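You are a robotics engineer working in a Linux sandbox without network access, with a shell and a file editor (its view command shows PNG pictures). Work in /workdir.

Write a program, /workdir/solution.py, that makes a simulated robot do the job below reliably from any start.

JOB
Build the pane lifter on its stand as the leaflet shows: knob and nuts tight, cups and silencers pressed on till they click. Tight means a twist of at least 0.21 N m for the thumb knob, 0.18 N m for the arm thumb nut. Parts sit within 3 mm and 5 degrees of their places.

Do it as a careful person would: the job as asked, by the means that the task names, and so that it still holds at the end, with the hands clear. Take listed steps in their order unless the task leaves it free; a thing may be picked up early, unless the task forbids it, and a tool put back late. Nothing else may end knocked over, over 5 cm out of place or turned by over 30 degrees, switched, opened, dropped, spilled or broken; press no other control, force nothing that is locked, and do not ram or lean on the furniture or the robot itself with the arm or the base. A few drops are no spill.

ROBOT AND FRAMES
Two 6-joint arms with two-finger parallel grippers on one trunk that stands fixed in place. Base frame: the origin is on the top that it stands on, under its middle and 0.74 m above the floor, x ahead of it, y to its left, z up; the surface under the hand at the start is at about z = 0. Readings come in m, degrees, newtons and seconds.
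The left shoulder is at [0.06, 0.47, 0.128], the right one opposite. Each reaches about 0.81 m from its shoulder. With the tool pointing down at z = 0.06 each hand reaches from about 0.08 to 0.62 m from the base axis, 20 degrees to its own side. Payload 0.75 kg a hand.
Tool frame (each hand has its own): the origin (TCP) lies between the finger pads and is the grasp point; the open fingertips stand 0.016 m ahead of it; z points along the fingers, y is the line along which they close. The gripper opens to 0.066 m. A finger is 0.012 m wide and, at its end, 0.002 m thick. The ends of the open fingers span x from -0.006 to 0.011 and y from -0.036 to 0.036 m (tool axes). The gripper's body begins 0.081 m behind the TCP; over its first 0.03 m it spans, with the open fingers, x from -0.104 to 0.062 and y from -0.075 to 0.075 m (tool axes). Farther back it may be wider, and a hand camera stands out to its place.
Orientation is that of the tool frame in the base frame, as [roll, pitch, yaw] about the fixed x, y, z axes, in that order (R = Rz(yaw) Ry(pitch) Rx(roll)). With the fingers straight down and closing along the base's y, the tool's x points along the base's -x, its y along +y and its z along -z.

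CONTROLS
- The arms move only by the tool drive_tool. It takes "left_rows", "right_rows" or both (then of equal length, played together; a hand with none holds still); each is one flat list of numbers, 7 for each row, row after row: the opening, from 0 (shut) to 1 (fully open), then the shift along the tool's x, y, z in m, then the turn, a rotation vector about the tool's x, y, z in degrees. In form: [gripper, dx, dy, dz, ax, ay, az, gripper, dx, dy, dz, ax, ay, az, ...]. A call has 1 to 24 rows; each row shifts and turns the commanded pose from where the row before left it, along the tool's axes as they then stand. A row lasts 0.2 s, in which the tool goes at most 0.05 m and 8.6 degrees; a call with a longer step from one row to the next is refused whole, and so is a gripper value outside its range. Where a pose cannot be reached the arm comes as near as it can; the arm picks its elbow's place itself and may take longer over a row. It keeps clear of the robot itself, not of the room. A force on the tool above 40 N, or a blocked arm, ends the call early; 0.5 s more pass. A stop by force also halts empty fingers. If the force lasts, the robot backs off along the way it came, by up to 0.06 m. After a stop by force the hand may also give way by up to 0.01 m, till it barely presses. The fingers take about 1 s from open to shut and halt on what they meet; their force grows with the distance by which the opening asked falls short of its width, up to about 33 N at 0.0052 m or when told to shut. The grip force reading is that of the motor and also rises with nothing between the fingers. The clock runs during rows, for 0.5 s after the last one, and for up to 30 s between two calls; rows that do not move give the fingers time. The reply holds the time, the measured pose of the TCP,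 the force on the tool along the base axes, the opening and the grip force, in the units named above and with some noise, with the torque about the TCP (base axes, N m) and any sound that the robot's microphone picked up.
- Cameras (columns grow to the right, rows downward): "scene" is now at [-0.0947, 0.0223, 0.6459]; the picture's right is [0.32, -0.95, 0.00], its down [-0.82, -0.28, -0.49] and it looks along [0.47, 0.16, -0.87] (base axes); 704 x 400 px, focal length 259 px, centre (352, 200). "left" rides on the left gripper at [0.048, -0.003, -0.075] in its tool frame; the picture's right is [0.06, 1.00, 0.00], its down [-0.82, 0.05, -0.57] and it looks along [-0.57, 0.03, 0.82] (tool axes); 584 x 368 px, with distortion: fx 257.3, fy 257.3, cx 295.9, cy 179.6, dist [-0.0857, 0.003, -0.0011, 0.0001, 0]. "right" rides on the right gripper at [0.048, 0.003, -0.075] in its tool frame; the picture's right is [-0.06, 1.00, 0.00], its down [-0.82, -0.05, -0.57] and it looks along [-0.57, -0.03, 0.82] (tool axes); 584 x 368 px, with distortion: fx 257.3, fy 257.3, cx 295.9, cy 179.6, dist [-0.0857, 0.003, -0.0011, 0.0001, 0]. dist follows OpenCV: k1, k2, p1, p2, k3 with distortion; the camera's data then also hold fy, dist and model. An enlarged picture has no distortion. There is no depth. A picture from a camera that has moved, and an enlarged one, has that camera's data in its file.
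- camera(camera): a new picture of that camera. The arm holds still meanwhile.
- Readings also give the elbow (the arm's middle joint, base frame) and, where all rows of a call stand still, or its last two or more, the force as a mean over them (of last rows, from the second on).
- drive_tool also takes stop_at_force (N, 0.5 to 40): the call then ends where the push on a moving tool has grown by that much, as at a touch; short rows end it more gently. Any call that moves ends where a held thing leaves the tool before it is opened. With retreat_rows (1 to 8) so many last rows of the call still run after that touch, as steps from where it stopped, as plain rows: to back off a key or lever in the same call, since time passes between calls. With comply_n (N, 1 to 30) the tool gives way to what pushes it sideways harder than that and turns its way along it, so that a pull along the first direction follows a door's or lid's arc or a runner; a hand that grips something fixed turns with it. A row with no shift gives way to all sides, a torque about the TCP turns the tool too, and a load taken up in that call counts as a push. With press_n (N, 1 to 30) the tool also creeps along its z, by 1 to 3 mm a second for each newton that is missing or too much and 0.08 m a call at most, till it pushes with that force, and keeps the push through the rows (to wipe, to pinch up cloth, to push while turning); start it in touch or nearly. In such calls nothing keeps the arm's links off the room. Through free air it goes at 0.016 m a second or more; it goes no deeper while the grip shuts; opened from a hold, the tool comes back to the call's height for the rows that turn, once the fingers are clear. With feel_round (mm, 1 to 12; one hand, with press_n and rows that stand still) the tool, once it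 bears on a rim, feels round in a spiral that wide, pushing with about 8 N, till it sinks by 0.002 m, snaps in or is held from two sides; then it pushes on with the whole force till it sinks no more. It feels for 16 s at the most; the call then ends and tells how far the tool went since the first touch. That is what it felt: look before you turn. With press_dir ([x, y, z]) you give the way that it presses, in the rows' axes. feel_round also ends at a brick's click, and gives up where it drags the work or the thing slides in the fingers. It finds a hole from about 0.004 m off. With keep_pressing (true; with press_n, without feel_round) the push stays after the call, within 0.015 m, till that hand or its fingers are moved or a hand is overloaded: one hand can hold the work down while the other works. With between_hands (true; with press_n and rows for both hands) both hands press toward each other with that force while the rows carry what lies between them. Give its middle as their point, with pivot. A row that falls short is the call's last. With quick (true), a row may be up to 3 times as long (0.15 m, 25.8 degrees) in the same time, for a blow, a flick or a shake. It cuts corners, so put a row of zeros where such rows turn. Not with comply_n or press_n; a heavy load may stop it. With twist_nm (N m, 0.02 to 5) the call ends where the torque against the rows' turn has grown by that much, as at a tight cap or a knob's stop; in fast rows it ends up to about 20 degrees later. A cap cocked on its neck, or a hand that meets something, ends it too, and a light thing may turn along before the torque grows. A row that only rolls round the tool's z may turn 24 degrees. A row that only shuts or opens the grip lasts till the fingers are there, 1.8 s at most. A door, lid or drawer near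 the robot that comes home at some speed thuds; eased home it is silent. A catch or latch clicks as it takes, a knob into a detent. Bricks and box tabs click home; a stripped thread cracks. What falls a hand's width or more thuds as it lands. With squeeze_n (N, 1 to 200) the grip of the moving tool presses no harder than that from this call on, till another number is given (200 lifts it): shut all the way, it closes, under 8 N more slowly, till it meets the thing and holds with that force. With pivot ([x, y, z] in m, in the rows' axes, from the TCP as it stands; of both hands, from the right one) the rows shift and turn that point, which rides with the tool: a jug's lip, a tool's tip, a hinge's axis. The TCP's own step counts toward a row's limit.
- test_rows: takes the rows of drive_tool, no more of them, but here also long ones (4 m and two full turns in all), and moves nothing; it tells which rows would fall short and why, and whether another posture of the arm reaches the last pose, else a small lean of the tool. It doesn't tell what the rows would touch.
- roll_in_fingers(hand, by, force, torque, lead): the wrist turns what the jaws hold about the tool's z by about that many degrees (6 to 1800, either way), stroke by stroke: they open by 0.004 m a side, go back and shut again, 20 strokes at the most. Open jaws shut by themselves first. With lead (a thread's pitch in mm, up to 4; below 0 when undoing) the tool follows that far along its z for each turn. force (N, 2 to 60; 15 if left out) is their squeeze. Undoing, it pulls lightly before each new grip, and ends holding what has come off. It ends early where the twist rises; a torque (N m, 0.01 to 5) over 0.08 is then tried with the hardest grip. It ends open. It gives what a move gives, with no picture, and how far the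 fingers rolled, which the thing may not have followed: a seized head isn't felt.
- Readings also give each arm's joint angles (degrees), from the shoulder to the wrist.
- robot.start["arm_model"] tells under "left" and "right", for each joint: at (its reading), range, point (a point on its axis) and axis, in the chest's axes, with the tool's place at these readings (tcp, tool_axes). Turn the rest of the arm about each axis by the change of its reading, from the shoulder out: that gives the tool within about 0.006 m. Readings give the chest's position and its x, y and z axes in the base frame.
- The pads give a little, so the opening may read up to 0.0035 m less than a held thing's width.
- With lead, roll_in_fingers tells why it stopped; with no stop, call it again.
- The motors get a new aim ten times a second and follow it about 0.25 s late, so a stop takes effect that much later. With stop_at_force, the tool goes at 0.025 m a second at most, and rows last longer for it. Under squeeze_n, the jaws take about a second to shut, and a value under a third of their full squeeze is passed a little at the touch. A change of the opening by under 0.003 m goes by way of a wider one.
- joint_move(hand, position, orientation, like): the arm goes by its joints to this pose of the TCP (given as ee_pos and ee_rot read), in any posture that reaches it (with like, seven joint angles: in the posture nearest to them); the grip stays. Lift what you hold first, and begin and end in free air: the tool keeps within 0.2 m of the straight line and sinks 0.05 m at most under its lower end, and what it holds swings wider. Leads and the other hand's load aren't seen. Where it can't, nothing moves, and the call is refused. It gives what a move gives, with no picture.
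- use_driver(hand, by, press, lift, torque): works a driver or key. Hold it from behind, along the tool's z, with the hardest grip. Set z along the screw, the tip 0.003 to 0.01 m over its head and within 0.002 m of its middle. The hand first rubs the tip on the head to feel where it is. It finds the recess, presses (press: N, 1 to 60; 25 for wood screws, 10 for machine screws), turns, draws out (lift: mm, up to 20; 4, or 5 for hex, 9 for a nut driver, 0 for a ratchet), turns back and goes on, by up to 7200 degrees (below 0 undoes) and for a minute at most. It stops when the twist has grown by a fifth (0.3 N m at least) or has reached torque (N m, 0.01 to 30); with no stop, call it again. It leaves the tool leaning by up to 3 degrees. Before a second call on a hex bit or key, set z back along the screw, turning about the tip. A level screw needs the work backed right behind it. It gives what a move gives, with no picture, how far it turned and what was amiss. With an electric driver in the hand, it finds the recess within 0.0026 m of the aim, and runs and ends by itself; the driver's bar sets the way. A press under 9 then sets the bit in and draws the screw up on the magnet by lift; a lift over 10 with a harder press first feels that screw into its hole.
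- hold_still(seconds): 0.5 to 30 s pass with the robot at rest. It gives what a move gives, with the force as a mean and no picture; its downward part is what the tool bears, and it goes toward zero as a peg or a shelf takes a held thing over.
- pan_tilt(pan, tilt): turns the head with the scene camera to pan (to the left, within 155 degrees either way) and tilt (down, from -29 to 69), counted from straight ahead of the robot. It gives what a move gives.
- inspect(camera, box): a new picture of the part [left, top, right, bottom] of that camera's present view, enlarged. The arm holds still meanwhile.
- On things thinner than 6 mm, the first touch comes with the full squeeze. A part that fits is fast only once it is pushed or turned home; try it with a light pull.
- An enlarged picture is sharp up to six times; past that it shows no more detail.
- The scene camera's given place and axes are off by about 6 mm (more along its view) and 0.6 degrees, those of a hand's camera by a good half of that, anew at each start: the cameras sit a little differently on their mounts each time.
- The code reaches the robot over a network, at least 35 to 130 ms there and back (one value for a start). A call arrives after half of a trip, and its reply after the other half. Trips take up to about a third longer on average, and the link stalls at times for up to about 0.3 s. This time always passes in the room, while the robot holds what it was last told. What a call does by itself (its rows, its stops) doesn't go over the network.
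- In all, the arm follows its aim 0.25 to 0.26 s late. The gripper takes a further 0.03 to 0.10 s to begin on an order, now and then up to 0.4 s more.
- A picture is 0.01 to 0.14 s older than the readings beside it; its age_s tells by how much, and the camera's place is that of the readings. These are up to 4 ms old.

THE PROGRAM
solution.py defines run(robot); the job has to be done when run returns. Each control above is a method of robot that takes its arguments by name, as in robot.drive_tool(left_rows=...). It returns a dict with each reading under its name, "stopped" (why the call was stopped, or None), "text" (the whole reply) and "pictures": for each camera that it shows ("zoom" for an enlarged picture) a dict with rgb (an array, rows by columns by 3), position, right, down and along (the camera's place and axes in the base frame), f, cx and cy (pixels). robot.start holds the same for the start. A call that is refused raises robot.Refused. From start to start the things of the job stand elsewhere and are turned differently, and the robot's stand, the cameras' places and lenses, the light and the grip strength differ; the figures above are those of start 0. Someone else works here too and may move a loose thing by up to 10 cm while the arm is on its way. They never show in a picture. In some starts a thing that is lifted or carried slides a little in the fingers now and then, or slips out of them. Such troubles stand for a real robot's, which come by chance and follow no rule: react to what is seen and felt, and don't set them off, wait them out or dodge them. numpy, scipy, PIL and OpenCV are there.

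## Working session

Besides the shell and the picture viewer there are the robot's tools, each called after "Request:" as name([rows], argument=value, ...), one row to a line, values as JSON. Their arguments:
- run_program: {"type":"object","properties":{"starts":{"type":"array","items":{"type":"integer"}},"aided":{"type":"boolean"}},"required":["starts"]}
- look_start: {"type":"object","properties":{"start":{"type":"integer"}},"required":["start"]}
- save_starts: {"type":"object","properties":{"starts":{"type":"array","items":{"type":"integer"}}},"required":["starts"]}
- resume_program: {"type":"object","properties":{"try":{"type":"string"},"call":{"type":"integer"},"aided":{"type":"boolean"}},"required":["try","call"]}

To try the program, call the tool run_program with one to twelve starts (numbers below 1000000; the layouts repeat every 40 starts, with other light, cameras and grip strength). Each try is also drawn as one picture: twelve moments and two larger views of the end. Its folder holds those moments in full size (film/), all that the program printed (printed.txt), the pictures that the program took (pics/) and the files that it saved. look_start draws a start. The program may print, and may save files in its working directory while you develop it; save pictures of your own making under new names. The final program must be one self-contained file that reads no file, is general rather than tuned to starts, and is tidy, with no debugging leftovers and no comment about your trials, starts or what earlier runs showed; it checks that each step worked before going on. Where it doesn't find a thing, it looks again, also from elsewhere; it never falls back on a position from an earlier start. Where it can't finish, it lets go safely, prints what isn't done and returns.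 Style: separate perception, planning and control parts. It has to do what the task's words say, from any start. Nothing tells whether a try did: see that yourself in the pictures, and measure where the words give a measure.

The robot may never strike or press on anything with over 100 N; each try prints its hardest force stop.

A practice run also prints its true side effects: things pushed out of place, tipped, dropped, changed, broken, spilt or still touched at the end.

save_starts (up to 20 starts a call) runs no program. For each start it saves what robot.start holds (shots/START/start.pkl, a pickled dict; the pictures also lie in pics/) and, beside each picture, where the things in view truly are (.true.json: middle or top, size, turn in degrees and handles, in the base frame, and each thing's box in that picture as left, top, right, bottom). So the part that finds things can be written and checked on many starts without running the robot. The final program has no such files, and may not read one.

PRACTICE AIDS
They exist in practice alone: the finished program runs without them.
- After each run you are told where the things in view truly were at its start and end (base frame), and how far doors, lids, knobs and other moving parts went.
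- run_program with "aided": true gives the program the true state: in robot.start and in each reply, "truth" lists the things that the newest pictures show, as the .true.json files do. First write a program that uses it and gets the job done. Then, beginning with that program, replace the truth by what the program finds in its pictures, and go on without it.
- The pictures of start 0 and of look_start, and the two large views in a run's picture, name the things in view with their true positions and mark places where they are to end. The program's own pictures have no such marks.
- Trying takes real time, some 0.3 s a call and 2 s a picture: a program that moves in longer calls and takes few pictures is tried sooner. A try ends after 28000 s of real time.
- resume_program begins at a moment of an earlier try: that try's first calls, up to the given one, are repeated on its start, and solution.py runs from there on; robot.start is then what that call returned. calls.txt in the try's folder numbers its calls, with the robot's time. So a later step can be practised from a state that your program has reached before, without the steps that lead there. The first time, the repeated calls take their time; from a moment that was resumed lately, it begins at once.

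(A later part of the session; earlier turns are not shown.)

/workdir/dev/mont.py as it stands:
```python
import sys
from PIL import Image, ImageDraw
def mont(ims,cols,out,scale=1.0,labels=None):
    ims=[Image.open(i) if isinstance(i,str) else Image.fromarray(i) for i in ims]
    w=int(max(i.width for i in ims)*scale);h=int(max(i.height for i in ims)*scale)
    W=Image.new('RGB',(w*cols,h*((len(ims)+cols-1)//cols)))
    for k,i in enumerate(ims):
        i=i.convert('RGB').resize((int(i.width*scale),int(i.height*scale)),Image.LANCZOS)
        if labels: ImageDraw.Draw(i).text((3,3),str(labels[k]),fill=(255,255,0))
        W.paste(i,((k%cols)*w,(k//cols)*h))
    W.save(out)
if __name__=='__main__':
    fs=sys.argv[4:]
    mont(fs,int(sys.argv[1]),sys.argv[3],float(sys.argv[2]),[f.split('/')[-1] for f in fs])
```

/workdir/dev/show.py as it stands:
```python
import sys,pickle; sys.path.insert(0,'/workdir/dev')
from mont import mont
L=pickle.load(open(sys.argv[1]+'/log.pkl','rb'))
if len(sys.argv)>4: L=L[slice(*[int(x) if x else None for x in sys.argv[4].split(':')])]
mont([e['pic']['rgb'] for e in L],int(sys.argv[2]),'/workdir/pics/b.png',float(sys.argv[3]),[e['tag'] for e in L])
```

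Request:
resume_program(try="runs/022_start1", call=213, aided=true)

```text
start 1: the program ran to its end; ended at 399 s after 43 calls; force stops 0; side effects: none; picture: runs/023_start1/film.png
truly, at the start (base frame, m): main beam middle [0.052, 0.273, 0.018], turned -113.0 degrees; vacuum ejector middle [0.431, 0.462, 0.011], turned 52.0 degrees; cross arm middle [0.225, 0.225, 0.025], turned 98.0 degrees; buffer sleeve middle [0.279, -0.322, 0.012], turned 124.0 degrees; buffer sleeve middle [0.118, -0.034, 0.012], turned 125.0 degrees; cross arm middle [0.353, 0.363, 0.025], turned -94.0 degrees; buffer sleeve middle [0.204, -0.439, 0.012], turned 6.0 degrees; buffer sleeve middle [0.382, -0.407, 0.012], turned -171.0 degrees; thumb knob middle [0.202, -0.09, 0.01], turned 177.0 degrees; arm thumb nut middle [0.515, -0.304, 0.008], turned -133.0 degrees; exhaust silencer middle [0.318, -0.071, 0.016], turned 79.0 degrees; bellows suction cup middle [0.144, 0.045, 0.016], turned 131.0 degrees; bellows suction cup middle [0.382, 0.04, 0.016], turned 131.0 degrees; arm thumb nut middle [0.1, -0.107, 0.008], turned -178.0 degrees; exhaust silencer middle [0.214, -0.204, 0.016], turned 110.0 degrees; bellows suction cup middle [0.413, -0.099, 0.016], turned -44.0 degrees
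truly, at the end (base frame, m): main beam middle [0.26, 0.029, 0.068], turned -90.0 degrees; vacuum ejector middle [0.26, 0.03, 0.073], turned -88.0 degrees; cross arm middle [0.168, 0.111, 0.012], turned 80.0 degrees; buffer sleeve middle [0.279, -0.322, 0.012], turned 124.0 degrees; buffer sleeve middle [0.118, -0.034, 0.012], turned 125.0 degrees; cross arm middle [0.353, 0.363, 0.025], turned -94.0 degrees; buffer sleeve middle [0.204, -0.439, 0.012], turned 6.0 degrees; buffer sleeve middle [0.382, -0.407, 0.012], turned -171.0 degrees; thumb knob middle [0.26, 0.03, 0.093], turned -176.0 degrees; arm thumb nut middle [0.515, -0.304, 0.008], turned -133.0 degrees; exhaust silencer middle [0.318, -0.071, 0.016], turned 79.0 degrees; bellows suction cup middle [0.143, 0.046, 0.016], turned 136.0 degrees; bellows suction cup middle [0.382, 0.04, 0.016], turned 131.0 degrees; exhaust silencer middle [0.214, -0.204, 0.016], turned 110.0 degrees; bellows suction cup middle [0.413, -0.099, 0.016], turned -44.0 degrees; bellows suction cup middle [0.131, -0.332, 0.016], turned 94.0 degrees
  reach 0.3/0.3
338 shut: p[ 0.43  1.15 19.94] tilt[  1.2  -14.65] w24.9 g26.9 F[0.0, -6.7, 5.5] c-r[-1.33 -2.77  7.87]
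  nu lift inhand q0.90 origin [ 0.94  0.1  -0.04] rot [-0.02  1.89  0.  ]
  reach 0.7/0.0 0.8/-0.1 0.7/0.0 0.2/0.2
348 hover: p[ 0.23  0.03 16.25] tilt[  8.44 -14.09] w24.9 g27.1 F[5.2, -8.8, -0.1] c-r[-0.43 -1.36  9.44]
366 felt: p[ 0.6  -3.56  0.43] tilt[  9.16 -15.52] w23.7 g26.5 F[-4.6, 9.2, 7.5] c-r[0. 0. 0.]
    the left tool went since the first touch: [0.0017, -0.0028, -0.006]
  reach 0.4/-1.0
375 grip: c[3.7 1.1] z9.4 roll162.9 err0.1 w25.2 g27.3 Tz-0.07
376 turn: c[3.7 1.2] z9.4 roll161.3 err0.5 w25.2 g26.7 Tz0.1
377 back: c[3.3 0.9] z9.7 roll175.2 err48.5 w40.0 g0.1 Tz0.0
378 grip: c[3.3 1.1] z9.8 roll175.5 err48.8 w23.8 g27.1 Tz-0.01
      true ([0.26, 0.126, 0.088], -166.0, 0)
380 turn: c[3.3 1.2] z9.9 roll175.5 err38.7 w23.8 g26.9 Tz-0.02
382 back: c[3.4 3.2] z10.0 roll175.5 err58.9 w40.2 g0.0 Tz-0.02
  reach 0.8/-9.5 2.5/2.4 4.1/-13.3
397 grip: c[-10.7   0.7] z-3.5 roll-0.6 err-0.3 w18.9 g27.0 Tz-0.03
STOP in row 7 (left hand): the held thing left the tool [sync]
399 turn: c[-14.3  20.6] z-0.4 roll-113.2 err0.0 w0.0 g20.6 Tz0.02
      true ([0.26, 0.127, 0.088], -154.0, 0)
```

```bash
cd /workdir; python3 dev/show.py runs/023_start1 3 1 0:6; python3 -c "
import pickle
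st=pickle.load(open('shots/1/start.pkl','rb'))
for h in('left','right'): print(st['arm_model'][h])"; sed -n '226,245p' runs/023_start1/calls.txt | tr '\n' ';'
```

```text
{'at': [-0.18, -3.95, 0.0, 90.84, 0.01, 93.85, -0.1], 'range': [[-175.0, 175.0], [-104.0, 70.0], [0.0, 0.0], [2.0, 178.0], [-175.0, 175.0], [-105.0, 126.0], [-175.0, 175.0]], 'point': [[0.06, 0.47, -0.048], [0.06, 0.47, 0.0], [0.06, 0.47, 0.0], [0.0988, 0.4701, 0.3034], [0.2985, 0.4708, 0.3143], [0.3983, 0.4711, 0.3197], [0.397, 0.4711, 0.2149]], 'axis': [[0.0, 0.0, -1.0], [-0.0032, 1.0, 0.0], [0.0, 0.0, 0.0], [-0.0032, 1.0, 0.0], [-0.9985, -0.0032, -0.0542], [-0.0032, 1.0, -0.0002], [0.0131, 0.0002, 0.9999]], 'slides': [False, False, False, False, False, False, False], 'tcp': [0.3958, 0.471, 0.1199], 'tool_axes': [[-0.9999, -0.0022, 0.0123], [-0.0022, 1.0, -0.0002], [-0.0123, -0.0002, -0.9999]]}
{'at': [19.31, -0.19, 0.0, 85.57, -0.1, 95.51, 19.19], 'range': [[-175.0, 175.0], [-104.0, 70.0], [0.0, 0.0], [2.0, 178.0], [-175.0, 175.0], [-105.0, 126.0], [-175.0, 175.0]], 'point': [[0.06, -0.47, -0.048], [0.06, -0.47, 0.0], [0.06, -0.47, 0.0], [0.1153, -0.4506, 0.3002], [0.3034, -0.3847, 0.3163], [0.3975, -0.3518, 0.3244], [0.396, -0.3525, 0.2197]], 'axis': [[0.0, 0.0, 1.0], [-0.3306, 0.9438, 0.0], [0.0, 0.0, 0.0], [-0.3306, 0.9438, 0.0], [0.9407, 0.3295, 0.0805], [-0.3305, 0.9438, -0.0018], [-0.0141, -0.0068, -0.9999]], 'slides': [False, False, False, False, False, False, False], 'tcp': [0.3947, -0.3531, 0.1247], 'tool_axes': [[-0.9999, -0.0011, 0.0133], [-0.0012, 1.0, -0.0068], [-0.0133, -0.0068, -0.9999]]}
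226 343.9 s joint_move;227 344.9 s joint_move;228 345.8 s joint_move;229 346.7 s joint_move;230 347.6 s joint_move;231 347.7 s camera;232 366.0 s drive_tool;233 366.1 s camera;234 367.4 s drive_tool;235 368.3 s drive_tool;236 371.3 s joint_move;237 371.4 s camera;238 372.5 s joint_move;239 373.4 s joint_move;240 374.6 s drive_tool;241 375.5 s drive_tool;242 376.6 s drive_tool;243 377.4 s drive_tool;244 378.5 s drive_tool;245 378.7 s camera;
```

View /workdir/pics/b.png

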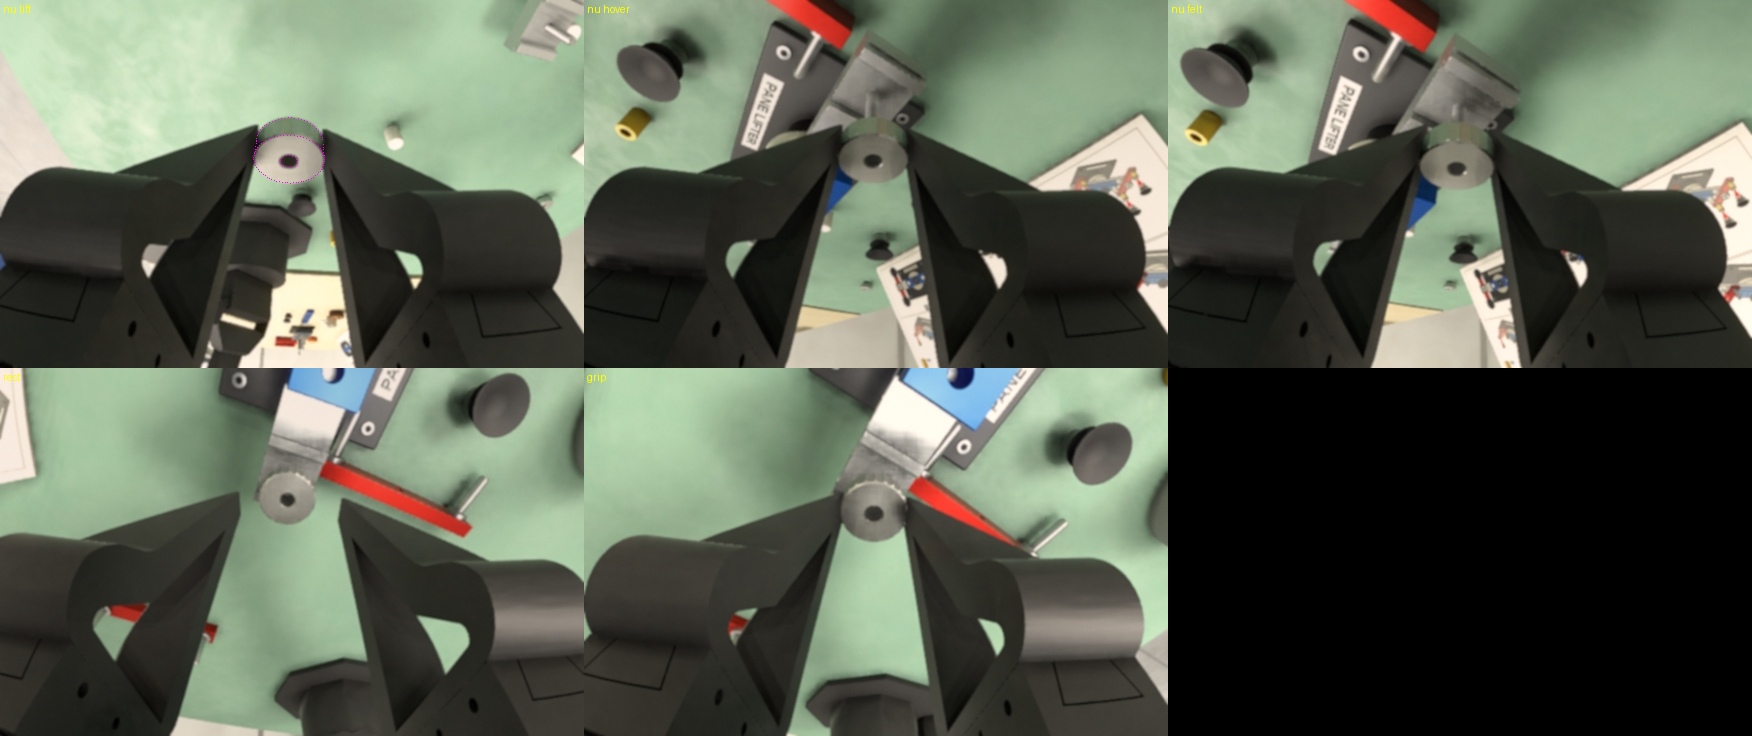

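```bash
cd /workdir; ls; ls dev src runs; wc -l dev/*.py src/*.py; cat src/a_geom.py
```

```text
dev
pics
runs
shots
solution.py
src
start0
dev:
__pycache__
ba_in.pkl
ba_out.pkl
cal1.pkl
ex0.py
finger.pkl
kin0.py
lib0.py
mont.py
res.pkl
shapes0.py
show.py
t1.py
t10.py
t11.py
t12.py
t13.py
t14.py
t15.py
t16.py
t17.py
t2.py
t3.py
t4.py
t5.py
t6.py
t7.py
t8.py
t9.py
view0.py

runs:
002_start1
003_start1
004_start1
005_start1
006_start1
006_start13
006_start4
006_start7
007_start1
008_start1
009_start1
009_start13
010_start1
011_start1
012_start1
013_start1
014_start1
014_start13
014_start4
015_start1
016_start1
017_start1
018_start1
019_start1
020_start1
021_start1
022_start1
023_start1

src:
__pycache__
a_geom.py
  152 dev/ex0.py
   37 dev/kin0.py
   28 dev/lib0.py
   14 dev/mont.py
   91 dev/shapes0.py
    5 dev/show.py
   17 dev/t1.py
   19 dev/t10.py
   23 dev/t11.py
   10 dev/t12.py
   56 dev/t13.py
   19 dev/t14.py
    7 dev/t15.py
   18 dev/t16.py
   34 dev/t17.py
   33 dev/t2.py
   52 dev/t3.py
   45 dev/t4.py
   15 dev/t5.py
   14 dev/t6.py
   22 dev/t7.py
   16 dev/t8.py
   59 dev/t9.py
   44 dev/view0.py
  189 src/a_geom.py
 1019 total
import numpy as np
import cv2
from scipy.spatial import ConvexHull
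from scipy.spatial.transform import Rotation

MM = 0.001
UP = np.array([0.0, 0.0, 1.0])


# ======================================================================================
# Rigid motions
# ======================================================================================

def turn(vector):
    return cv2.Rodrigues(np.array(vector, float))[0]


def turn_vector(matrix):
    return Rotation.from_matrix(matrix).as_rotvec()


def frame(position=(0.0, 0.0, 0.0), axes=None):
    pose = np.eye(4)
    pose[:3, 3] = position
    if axes is not None:
        pose[:3, :3] = axes
    return pose


def flat(x, y, z=0.0, yaw=0.0):
    return frame((x, y, z), turn(UP * yaw))


def inverse(pose):
    return frame(-pose[:3, :3].T @ pose[:3, 3], pose[:3, :3].T)


def apply(pose, points):
    return np.asarray(points, float) @ pose[:3, :3].T + pose[:3, 3]


def nudge(step):
    """A pose from three shifts and a rotation vector."""
    return frame(step[:3], turn(step[3:]))


def difference(start, end):
    """The step, in the axes of start, that leads to end."""
    change = inverse(start) @ end
    return np.r_[change[:3, 3], turn_vector(change[:3, :3])]


def adjoint(pose):
    """Carries a small step from the axes of pose into the axes around it."""
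    x, y, z = pose[:3, 3]
    result = np.zeros((6, 6))
    result[:3, :3] = result[3:, 3:] = pose[:3, :3]
    result[:3, 3:] = np.array([[0, -z, y], [z, 0, -x], [-y, x, 0]]) @ pose[:3, :3]
    return result


def shifted(pose, shift):
    return frame(pose[:3, 3] + shift, pose[:3, :3])


def heading(pose):
    return np.arctan2(pose[1, 0], pose[0, 0])


def wrap(angle, period=2 * np.pi):
    return (angle + period / 2) % period - period / 2


def unit(vectors):
    return vectors / np.maximum(np.linalg.norm(vectors, axis=-1, keepdims=True), 1e-12)


# ======================================================================================
# Shapes
# ======================================================================================

class Solid:
    """A convex piece, kept as corner points and bounding planes."""

    def __init__(self, corners):
        self.corners = np.array(corners, float)
        planes = np.unique(ConvexHull(self.corners).equations.round(7), axis=0)
        self.normals, self.offsets = planes[:, :3], planes[:, 3]
        self.middle = (self.corners.min(0) + self.corners.max(0)) / 2
        self.radius = np.linalg.norm(self.corners - self.middle, axis=1).max()

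    def distance(self, points):
        return (points @ self.normals.T + self.offsets).max(1)

    def hides(self, eye, points, margin):
        """Which sight lines from the eye to the points pass through this piece."""
        rays = points - eye
        along = np.clip(rays @ (self.middle - eye) / (rays * rays).sum(1), 0, 1)
        hidden = np.linalg.norm(eye + along[:, None] * rays - self.middle, axis=1) < self.radius + max(margin, 0)
        if hidden.any():
            slope = rays[hidden] @ self.normals.T
            slope[np.abs(slope) < 1e-12] = 1e-12
            crossing = (margin - self.normals @ eye - self.offsets) / slope
            enter = np.where(slope < 0, crossing, 0).max(1)
            leave = np.where(slope > 0, crossing, 1).min(1)
            hidden[hidden] = enter < leave
        return hidden


class Shape:
    """Convex pieces with the edges that a camera can find on them. Sizes are given in mm."""

    def __init__(self):
        self.solids, self.lines, self.rings, self.cones = [], [], [], []

    def line(self, start, end):
        self.lines.append((np.array(start, float) * MM, np.array(end, float) * MM))
        return self

    def outline(self, corners):
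        for start, end in zip(corners, corners[1:] + corners[:1]):
            self.line(start, end)
        return self

    def ring(self, x, y, z, radius):
        self.rings.append((np.array([x, y, z], float) * MM, radius * MM))
        return self

    def hull(self, corners):
        self.solids.append(Solid(np.array(corners, float) * MM))
        return self

    def box(self, x0, x1, y0, y1, z0, z1, foot=True):
        plan = [(x0, y0), (x1, y0), (x1, y1), (x0, y1)]
        for z in (z0, z1) if foot else (z1,):
            self.outline([(x, y, z) for x, y in plan])
        return self.hull([(x, y, z) for x, y in plan for z in (z0, z1)])

    def cone(self, x, y, z0, z1, r0, r1=None, rims=(True, True), sides=True):
        r1 = r0 if r1 is None else r1
        angles = np.linspace(0, 2 * np.pi, 20, endpoint=False)
        for z, radius, seen in ((z0, r0, rims[0]), (z1, r1, rims[1])):
            if seen:
                self.ring(x, y, z, radius)
        if sides:
            self.cones.append(np.array([x, y, z0, z1, r0, r1]) * MM)
        return self.hull([(x + r * np.cos(a), y + r * np.sin(a), z) for z, r in ((z0, r0), (z1, r1)) for a in angles])

    @property
    def corners(self):
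        return np.vstack([solid.corners for solid in self.solids])

    def distance(self, points):
        return np.min([solid.distance(points) for solid in self.solids], axis=0)

    def hides(self, eye, points, margin):
        hidden = np.zeros(len(points), bool)
        for solid in self.solids:
            hidden |= solid.hides(eye, points, margin)
        return hidden

    def edges(self, eye, pitch):
        """Points on the edges seen from the eye, about pitch radians apart, and the edges' directions."""
        points, tangents = [], []
        lines = list(self.lines)
        for x, y, z0, z1, r0, r1 in self.cones:
            away = eye[:2] - (x, y)
            cosine = (r0 + (r1 - r0) * (eye[2] - z0) / (z1 - z0)) / max(np.hypot(*away), 1e-9)
            if abs(cosine) < 1:
                for side in (-1, 1):
                    angle = np.arctan2(away[1], away[0]) + side * np.arccos(cosine)
                    out = np.array([np.cos(angle), np.sin(angle), 0.0])
                    lines.append(((x, y, z0) + r0 * out, (x, y, z1) + r1 * out))
        for start, end in lines:
            count = int(min(np.linalg.norm(unit(end - eye) - unit(start - eye)) / pitch, 60))
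            share = (np.arange(count)[:, None] + 1) / (count + 1)
            points.append(start + share * (end - start))
            tangents.append(np.tile(unit(end - start), (count, 1)))
        for middle, radius in self.rings:
            count = int(min(2 * np.pi * radius / np.linalg.norm(middle - eye) / pitch, 72))
            if count >= 5:
                angles = np.linspace(0, 2 * np.pi, count, endpoint=False)
                points.append(middle + radius * np.c_[np.cos(angles), np.sin(angles), 0 * angles])
                tangents.append(np.c_[-np.sin(angles), np.cos(angles), 0 * angles])
        if not points:
            return np.zeros((0, 3)), np.zeros((0, 3))
        points, tangents = np.vstack(points), np.vstack(tangents)
        shown = ~self.hides(eye, points, -0.03 * MM)
        return points[shown], tangents[shown]
```

```bash
cd /workdir; cat dev/ex0.py; cat dev/lib0.py; cat solution.py
```

```text
import sys; sys.path.insert(0,'/workdir/dev')
from kin0 import *
from lib0 import Hand, down
CAL,ITEMS=pickle.load(open('/workdir/dev/cal1.pkl','rb'))
FP,FX=pickle.load(open('/workdir/dev/finger.pkl','rb'))
ST=pickle.load(open('/workdir/shots/1/start.pkl','rb'))
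STAND=flat(.26061,.03004,0,np.radians(.1))
LOG=[]
class Cal(Hand):
    def __init__(s,robot,h):
        Hand.__init__(s,robot,h); s.K=Kin(ST['arm_model'][h]); s.x=CAL[h]
        M=inverse(read_pose(ST,h))@View(ST['pictures'][h]).pose; x=FX[(1,h)]
        s.M=M; s.toolcam=frame(x[:3])@M@frame((0,0,0),turn(x[3:]))
        s.g=min(1,robot.start[h+'_gripper_width']/0.066)
    def q(s): return np.radians(s.r[s.h+'_joint angles'])[IDX]
    def true(s,T=None):
        T=read_pose(s.r,s.h) if T is None else T; q=s.K.ik(T,s.K.ik(T,s.q()))
        return cam(s.K,s.x,dict(qq=q,tau=s.K.tau(q),F=s.K.fk(q),Tt=T,M=s.M))@inverse(s.toolcam)
    def toread(s,W):
        T=W.copy()
        for _ in range(4): T=T@inverse(s.true(T))@W
        return T
    def move(s,W,**k):
        return s.go(s.toread(W),still=0,**k)
    def servo(s,W,n=5,tol=.0005,tolz=.001,first=True):
        T=s.toread(W)
        if first: s.go(T,still=0)
        for i in range(n):
            e=T[:3,3]-read_pose(s.r,s.h)[:3,3]; w=turn_vector(T[:3,:3]@read_pose(s.r,s.h)[:3,:3].T)
            if np.hypot(*e[:2])<tol and abs(e[2])<tolz: break
            s.go(frame(s.cmd[:3,3]+0.7*e,turn(0.5*w)@s.cmd[:3,:3]),still=0)
    def by(s,d,n=None,**k):
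        return s.play(s.rows(shifted(s.cmd,d),n=n),**k)
    def grip(s,g,**k):
        s.g=g; return s.play([[g,0,0,0,0,0,0]],**k)
    def say(s,tag,ref=None,text=False):
        W=s.true(); p=W[:3,3] if ref is None else apply(inverse(ref),W[:3,3]); r=s.r; h=s.h
        print(f"{r['time']:.0f} {tag}: p{p*1000} tilt{np.degrees(W[:2,2])} w{r[h+'_gripper_width']*1000:.1f} g{r[h+'_grasp_force']} F{r[h+'_ft_force']} c-r{(s.cmd[:3,3]-r[h+'_ee_pos'])*1000}")
        if text:
            print('   ',' | '.join(l for l in r['text'].split('\n') if l.strip() and not l.startswith(('left_','right_','time','chest','head','stopped')) and 'joints allow' not in l))
    def pic(s,tag):
        p=s.robot.camera(camera=s.h)['pictures'][s.h]; LOG.append(dict(tag=tag,h=s.h,pic=p,r={k:v for k,v in s.r.items()},W=s.true())); pickle.dump(LOG,open('log.pkl','wb'))
def grasp(A,xy,yaw,z,open_=1.0,squeeze=None,dx=0.003):
    W=down([xy[0],xy[1],z],yaw)@frame((-dx,0,0))
    A.g=open_; A.move(shifted(W,[0,0,.08])); A.move(shifted(W,[0,0,.03])); A.servo(shifted(W,[0,0,.008]),2,tolz=.002); A.by([0,0,-.005],n=2); A.servo(W,first=False); A.say('pre',flat(*xy))
    A.grip(0,**({'squeeze_n':squeeze} if squeeze else {})); A.say('shut',flat(*xy),True); return A.true()
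SHP={k:make(k,p) for k,p in pickle.load(open('/workdir/dev/ba_out.pkl','rb'))[0].items()}
def fingers(w):
    out=[]
    for sg in(-1,1):
        c=[(9.3,0,15),(9.3,2,15),(-.4,0,15),(-.4,2,15),(-22.7,6.3,-45),(21,6.3,-45),(21,28,-45),(-22.7,28,-45)]
        out.append(Shape().hull([(x,sg*(y+w*500),z) for x,y,z in c]).hull([(x,sg*(y+w*500),z) for x in(-25,22) for y in(6,60) for z in(-22,-70)]))
    return [(s,np.eye(4)) for s in out]
def inhand(A,kind,G,tag):
    A.pic(tag); v=View(LOG[-1]['pic']); F=fingers(A.r[A.h+'_gripper_width']); best=None
    S=np.diag(np.r_[.003,.001,.003,.02,.08,.02]**2); Ad=adjoint(inverse(A.toolcam)@frame((0.004,0,.012))); Cov=Ad@S@Ad.T
    for a in (0,-6,6):
        G0=frame((0.004,0,.012),turn([0,np.radians(a),0]))@frame((-0.004,0,-.012))@G
        C,q,n=refine(v,A.toolcam,[(SHP[kind],G0)]+F,Cov,(12,8,5,3,2,2))
        if best is None or q*n>best[0]: best=(q*n,q,A.toolcam@inverse(C)@G0)
    d=best[2]@inverse(G); print(f'  {tag} inhand q{best[1]:.2f} origin',(best[2][:3,3]-G[:3,3])*1000,'rot',np.degrees(turn_vector(d[:3,:3])))
    LOG[-1]['pic']['rgb']=overlay(v,A.toolcam,[(SHP[kind],best[2])]+F); pickle.dump(LOG,open('log.pkl','wb'))
    return best[2]
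SAG=np.radians([0,-.16,-.15,0,-.3,0]); B0=np.radians([.1,.2,.2,.08,.2,.17]); B1=np.radians([0,.09,.085,0,.05,0])
def jm(s,T):
    s.r=s.robot.joint_move(hand=s.h,position=[float(x) for x in T[:3,3]],orientation=[float(x) for x in Rotation.from_matrix(T[:3,:3]).as_euler('xyz',degrees=True)]); s.cmd=T.copy()
    if s.r['stopped']: print('JM STOP',s.r['stopped'])
def qnow(s): return s.K.ik(read_pose(s.r,s.h),s.q())
def reach(s,W,n=6,tol=.0005,tolz=.001,use='jm',verbose=False):
    T=s.toread(W); errs=[]
    if not hasattr(s,'edge'): s.edge=np.zeros((2,6))
    for i in range(n):
        q=qnow(s); qd=s.K.ik(T,s.K.ik(T,q)); d=qd-q; tau=s.K.tau(qd); band=B0+B1*np.abs(tau)
        lo=SAG*tau-band+s.edge[0]; hi=SAG*tau+band+s.edge[1]; want=np.abs(d)>np.radians(.04)
        keep=np.clip(s.K.ik(s.cmd,q)-q,lo+.4*band,hi-.4*band)
        aim=qd+np.where(want,np.where(d>0,hi,lo),keep)
        if use=='jm': jm(s,s.K.fk(aim))
        else: s.go(s.K.fk(aim),still=0)
        r=qd-qnow(s); g=0.6 if np.abs(d).max()<np.radians(3) else 0.2
        s.edge[1]+=g*np.clip(r,-.005,.005)*(want&(d>0)); s.edge[0]+=g*np.clip(r,-.005,.005)*(want&(d<0))
        e=read_pose(s.r,s.h)[:3,3]-T[:3,3]; errs.append(e*1000)
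        if np.hypot(*e[:2])<tol and abs(e[2])<tolz: break
    if verbose: print('  reach',' '.join('%.1f/%.1f'%(np.hypot(*e[:2]),e[2]) for e in errs))
    return errs
Cal.jm=jm; Cal.reach=reach
def grasp(A,xy,yaw,z,open_=1.0,squeeze=None,dx=0.004,use='jm'):
    W=down([xy[0],xy[1],z],yaw)@frame((-dx,0,0))
    A.g=open_; A.move(shifted(W,[0,0,.08])); A.reach(shifted(W,[0,0,.03]),1); A.reach(shifted(W,[0,0,.008]),1,use=use); A.reach(W,verbose=True,use=use,tol=.0007)
    A.grip(0,**({'squeeze_n':squeeze} if squeeze else {})); A.say('shut',flat(*xy)); return A.true()
def place(A,P,G,tag,hover,press=8,feel=4,err=(0,0),use='jm'):
    W=P@inverse(G); V=shifted(W,[err[0],err[1],0]); ref=flat(*W[:3,3])
    A.move(shifted(V,[0,0,hover+.04])); A.reach(shifted(V,[0,0,hover+.012]),1); A.reach(shifted(V,[0,0,hover+.003]),verbose=True,use=use); A.say('hover',ref); A.pic(tag+' hover')
    A.play([[0,0,0,0,0,0,0]]*3,press_n=press,feel_round=feel); A.cmd=read_pose(A.r,A.h); A.say('felt',ref,True); A.pic(tag+' felt')
    return ref
def fetch(A,i,yaw,z,open_=.8,rel=True,dx=.004):
    k,x=ITEMS[i]; P=flat(x[0],x[1],0,x[2] if rel else np.radians(yaw))
    T=grasp(A,x[:2],np.degrees(x[2])*rel+yaw,z,open_,dx=dx); G=inverse(T)@P; G[1,3]=0
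    A.by([0,0,.06],n=4); A.by([0,0,.1],n=3); return inhand(A,k,G,k+' lift')
def leave(A,g,ref,tag):
    A.grip(g); A.say('open',ref); A.by([0,0,.07],n=4); A.pic(tag+' up')
def sync(A): A.jm(shifted(read_pose(A.r,A.h),[0,0,.03]))
def roll(A,deg,step=24,**k):
    n=int(np.ceil(abs(deg)/step)); A.play([[A.g,0,0,0,0,0,deg/n]]*n,**k)
    A.cmd=read_pose(A.r,A.h) if A.r['stopped'] else A.cmd@frame((0,0,0),turn([0,0,np.radians(deg)]))
def rs(A,tag,ref):
    W=A.true(); r=A.r; h=A.h
    print(f"{r['time']:.0f} {tag}: p{apply(inverse(ref),W[:3,3])*1000} roll{r[h+'_joint angles'][6]} err{np.degrees(difference(read_pose(r,h),A.cmd)[5]):.1f} w{r[h+'_gripper_width']*1000:.1f} g{r[h+'_grasp_force']} Tz{r[h+'_ft_torque'][2]}",*[r[k] for k in r if 'sound' in k or 'heard' in k])
Hand.play.__defaults__
def orbit(A,deg,centre,step=24,**k):
    pv=apply(inverse(A.true()),[*centre,A.true()[2,3]]); pv[2]=0
    n=int(np.ceil(abs(deg)/step)); A.play([[A.g,0,0,0,0,0,deg/n]]*n,pivot=[float(x) for x in pv],quick=True,**k)
    A.cmd=read_pose(A.r,A.h) if A.r['stopped'] else A.cmd@frame(pv)@frame((0,0,0),turn([0,0,np.radians(deg)]))@frame(-pv)
def rs(A,tag,ref):
    W=A.true(); r=A.r; h=A.h; c=apply(inverse(W),ref[:3,3])*1000
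    print(f"{r['time']:.0f} {tag}: c{c[:2].round(1)} z{(W[2,3]-ref[2,3])*1000:.1f} roll{r[h+'_joint angles'][6]} err{np.degrees(difference(read_pose(r,h),A.cmd)[5]):.1f} w{r[h+'_gripper_width']*1000:.1f} g{r[h+'_grasp_force']} Tz{r[h+'_ft_torque'][2]}",*[(k,r[k]) for k in r if not k.startswith(('left','right','chest','head','pict','text','time','stopped','truth'))])
def screw(R,ref,wopen,n=10,sq=12):
    for i in range(n):
        orbit(R,150-R.r[R.h+'_joint angles'][6],ref[:2,3],twist_nm=.1); rs(R,'turn',ref)
        if R.r['stopped']: break
        z=R.true()[2,3]
        R.grip(wopen/.066); orbit(R,-300,ref[:2,3])
        W=R.true(); W=down([*ref[:2,3],z],np.degrees(heading(W))+180)@frame((-.004,0,0)); R.reach(W,2,tol=.001)
        R.grip(0,squeeze_n=sq); rs(R,'grip',ref)
        if i%3==0: R.pic('grip')
def centre(A,**k):
    q=qnow(A); A.go(A.K.fk(q+SAG*A.K.tau(q)),still=0,**k)
def regrip(R,ref,wopen,z,sq,back=-150):
    centre(R); R.grip(wopen/.066); orbit(R,back-R.r[R.h+'_joint angles'][6],ref[:2,3]); rs(R,'back',ref)
    W=R.true(); W=down([*ref[:2,3],z],np.degrees(heading(W))+180)@frame((-.004,0,0)); R.reach(W,2,tol=.0012,tolz=.002); centre(R)
    R.grip(0,squeeze_n=sq); rs(R,'grip',ref)
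def tru(A,name):
    r=A.robot.camera(camera=A.h); t=[x for x in r['truth'] if x['name']==name]
    if not t: t=[x for x in A.robot.camera(camera='scene')['truth'] if x['name']==name]
    t=min(t,key=lambda x:np.linalg.norm(np.array(x['centre'])-A.true()[:3,3])) if t else None
    print('      true',t and (t['centre'],t['yaw'],t['tilt']))
def jcentre(A):
    q=qnow(A); A.jm(A.K.fk(q+SAG*A.K.tau(q)))
def regrip2(R,ref,wopen,z,back=-165,dx=.003):
    R.grip(wopen/.066); roll(R,back-R.r[R.h+'_joint angles'][6]); rs(R,'back',ref)
    W=R.true(); W=down([*ref[:2,3],z],np.degrees(heading(W))+180)@frame((-dx,0,0)); e=W[:3,3]-R.true()[:3,3]
    if np.hypot(*e[:2])>.0018 or abs(e[2])>.003: R.reach(W,3,tol=.001,tolz=.002,verbose=True); jcentre(R)
    R.grip(0,squeeze_n=200); rs(R,'grip',ref)
def fetch_lean(A,i,lean,z,open_,dx=.004):
    k,x=ITEMS[i]; sh=np.array([.06,.47 if A.h=='left' else -.47]); az=np.arctan2(*(x[:2]-sh)[::-1]); P=flat(x[0],x[1],0,az)
    W=down([x[0],x[1],z],np.degrees(az),0,-lean)@frame((-dx,0,-.015))
    A.g=open_; A.move(shifted(W,[0,0,.08])); A.reach(shifted(W,[0,0,.03]),1); A.reach(shifted(W,[0,0,.008]),1); A.reach(W,verbose=True,tol=.0007); A.grip(0); A.say('shut',flat(*x[:2])); G=inverse(A.true())@P; G[1,3]=0
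    A.by([0,0,.06],n=4); A.by([0,0,.1],n=3); return inhand(A,k,G,k+' lift')
def place(A,P,G,tag,hover,press=8,feel=4,err=(0,0),use='jm'):
    W=P@inverse(G); V=shifted(W,[err[0],err[1],0]); ref=flat(*W[:3,3])
    A.move(shifted(V,[0,0,hover+.04])); A.reach(shifted(V,[0,0,hover+.012]),1); A.reach(shifted(V,[0,0,hover+.003]),verbose=True,use=use); A.say('hover',ref); A.pic(tag+' hover')
    A.play([[0,0,0,0,0,0,0]]*3,press_n=press,feel_round=feel,press_dir=[float(x) for x in -A.cmd[2,:3]]); A.cmd=read_pose(A.r,A.h); A.say('felt',ref,True); A.pic(tag+' felt')
    return ref
import numpy as np, time, pickle
from scipy.spatial.transform import Rotation as Rot
def T_of(p,R):
    T=np.eye(4); T[:3,:3]=R; T[:3,3]=p; return T
def read_pose(r,h):
    return T_of(r[h+'_ee_pos'],Rot.from_euler('xyz',r[h+'_ee_rot'],degrees=True).as_matrix())
def down(p,yaw,tx=0,ty=0):
    R=Rot.from_euler('z',yaw,degrees=True).as_matrix()@np.diag([-1.,1,-1])@Rot.from_euler('xy',[tx,ty],degrees=True).as_matrix()
    return T_of(p,R)
class Hand:
    def __init__(s,robot,h):
        s.robot=robot; s.h=h; s.cmd=read_pose(robot.start,h); s.g=1.0; s.r=robot.start
    def rows(s,T,step=0.045,ang=8.3,n=None):
        d=T[:3,3]-s.cmd[:3,3]; w=Rot.from_matrix(s.cmd[:3,:3].T@T[:3,:3]).as_rotvec()
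        n=n or max(1,int(np.ceil(max(np.linalg.norm(d)/step,np.degrees(np.linalg.norm(w))/ang))))
        R=s.cmd[:3,:3]; out=[]
        for i in range(n):
            out.append([s.g,*(R.T@d/n),*np.degrees(w/n)]); R=R@Rot.from_rotvec(w/n).as_matrix()
        s.cmd=T.copy(); return out
    def play(s,rows,**k):
        for i in range(0,len(rows),24):
            s.r=s.robot.drive_tool(**{s.h+'_rows':[float(x) for r in rows[i:i+24] for x in r]},**k)
            if s.r['stopped']: print('STOP',s.r['stopped'].replace('; the commanded pose is now the measured one',' [sync]')[8:]); break
        return s.r
    def go(s,T,still=1,**k):
        return s.play(s.rows(T)+[[s.g,0,0,0,0,0,0]]*still,**k)
def slim(r):
    return {k:v for k,v in r.items() if k not in('text',)}
import sys; sys.path.insert(0,'/workdir/dev')
from ex0 import *
def run(robot):
    L,R=Cal(robot,'left'),Cal(robot,'right'); sync(L); sync(R); L.go(down([.15,0,.2],-60))
    G=fetch_lean(L,13,15,.008,.6)
    ref=place(L,STAND@flat(0,.098,.073,np.radians(-60)),G,'nu',.013,press=5,err=(0,0))
    L.grip(.6); L.by([0,0,.03]); ref=STAND@flat(0,.098,.073+.023)
    z=ref[2,3]+.011; L.reach(down([*ref[:2,3],z+.02],-60+165),1); L.pic('rest'); L.reach(down([*ref[:2,3],z],-60+165)@frame((-.003,0,0)),verbose=True); jcentre(L); L.grip(0); rs(L,'grip',ref)
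    for i in range(16):
        roll(L,165-L.r['left_joint angles'][6],twist_nm=.1); rs(L,'turn',ref)
        if L.r['stopped']: break
        z-=.0009; regrip2(L,ref,.04,z)
        if i%4==0: L.pic('grip'); tru(L,'arm thumb nut')
    tru(L,'arm thumb nut')
```

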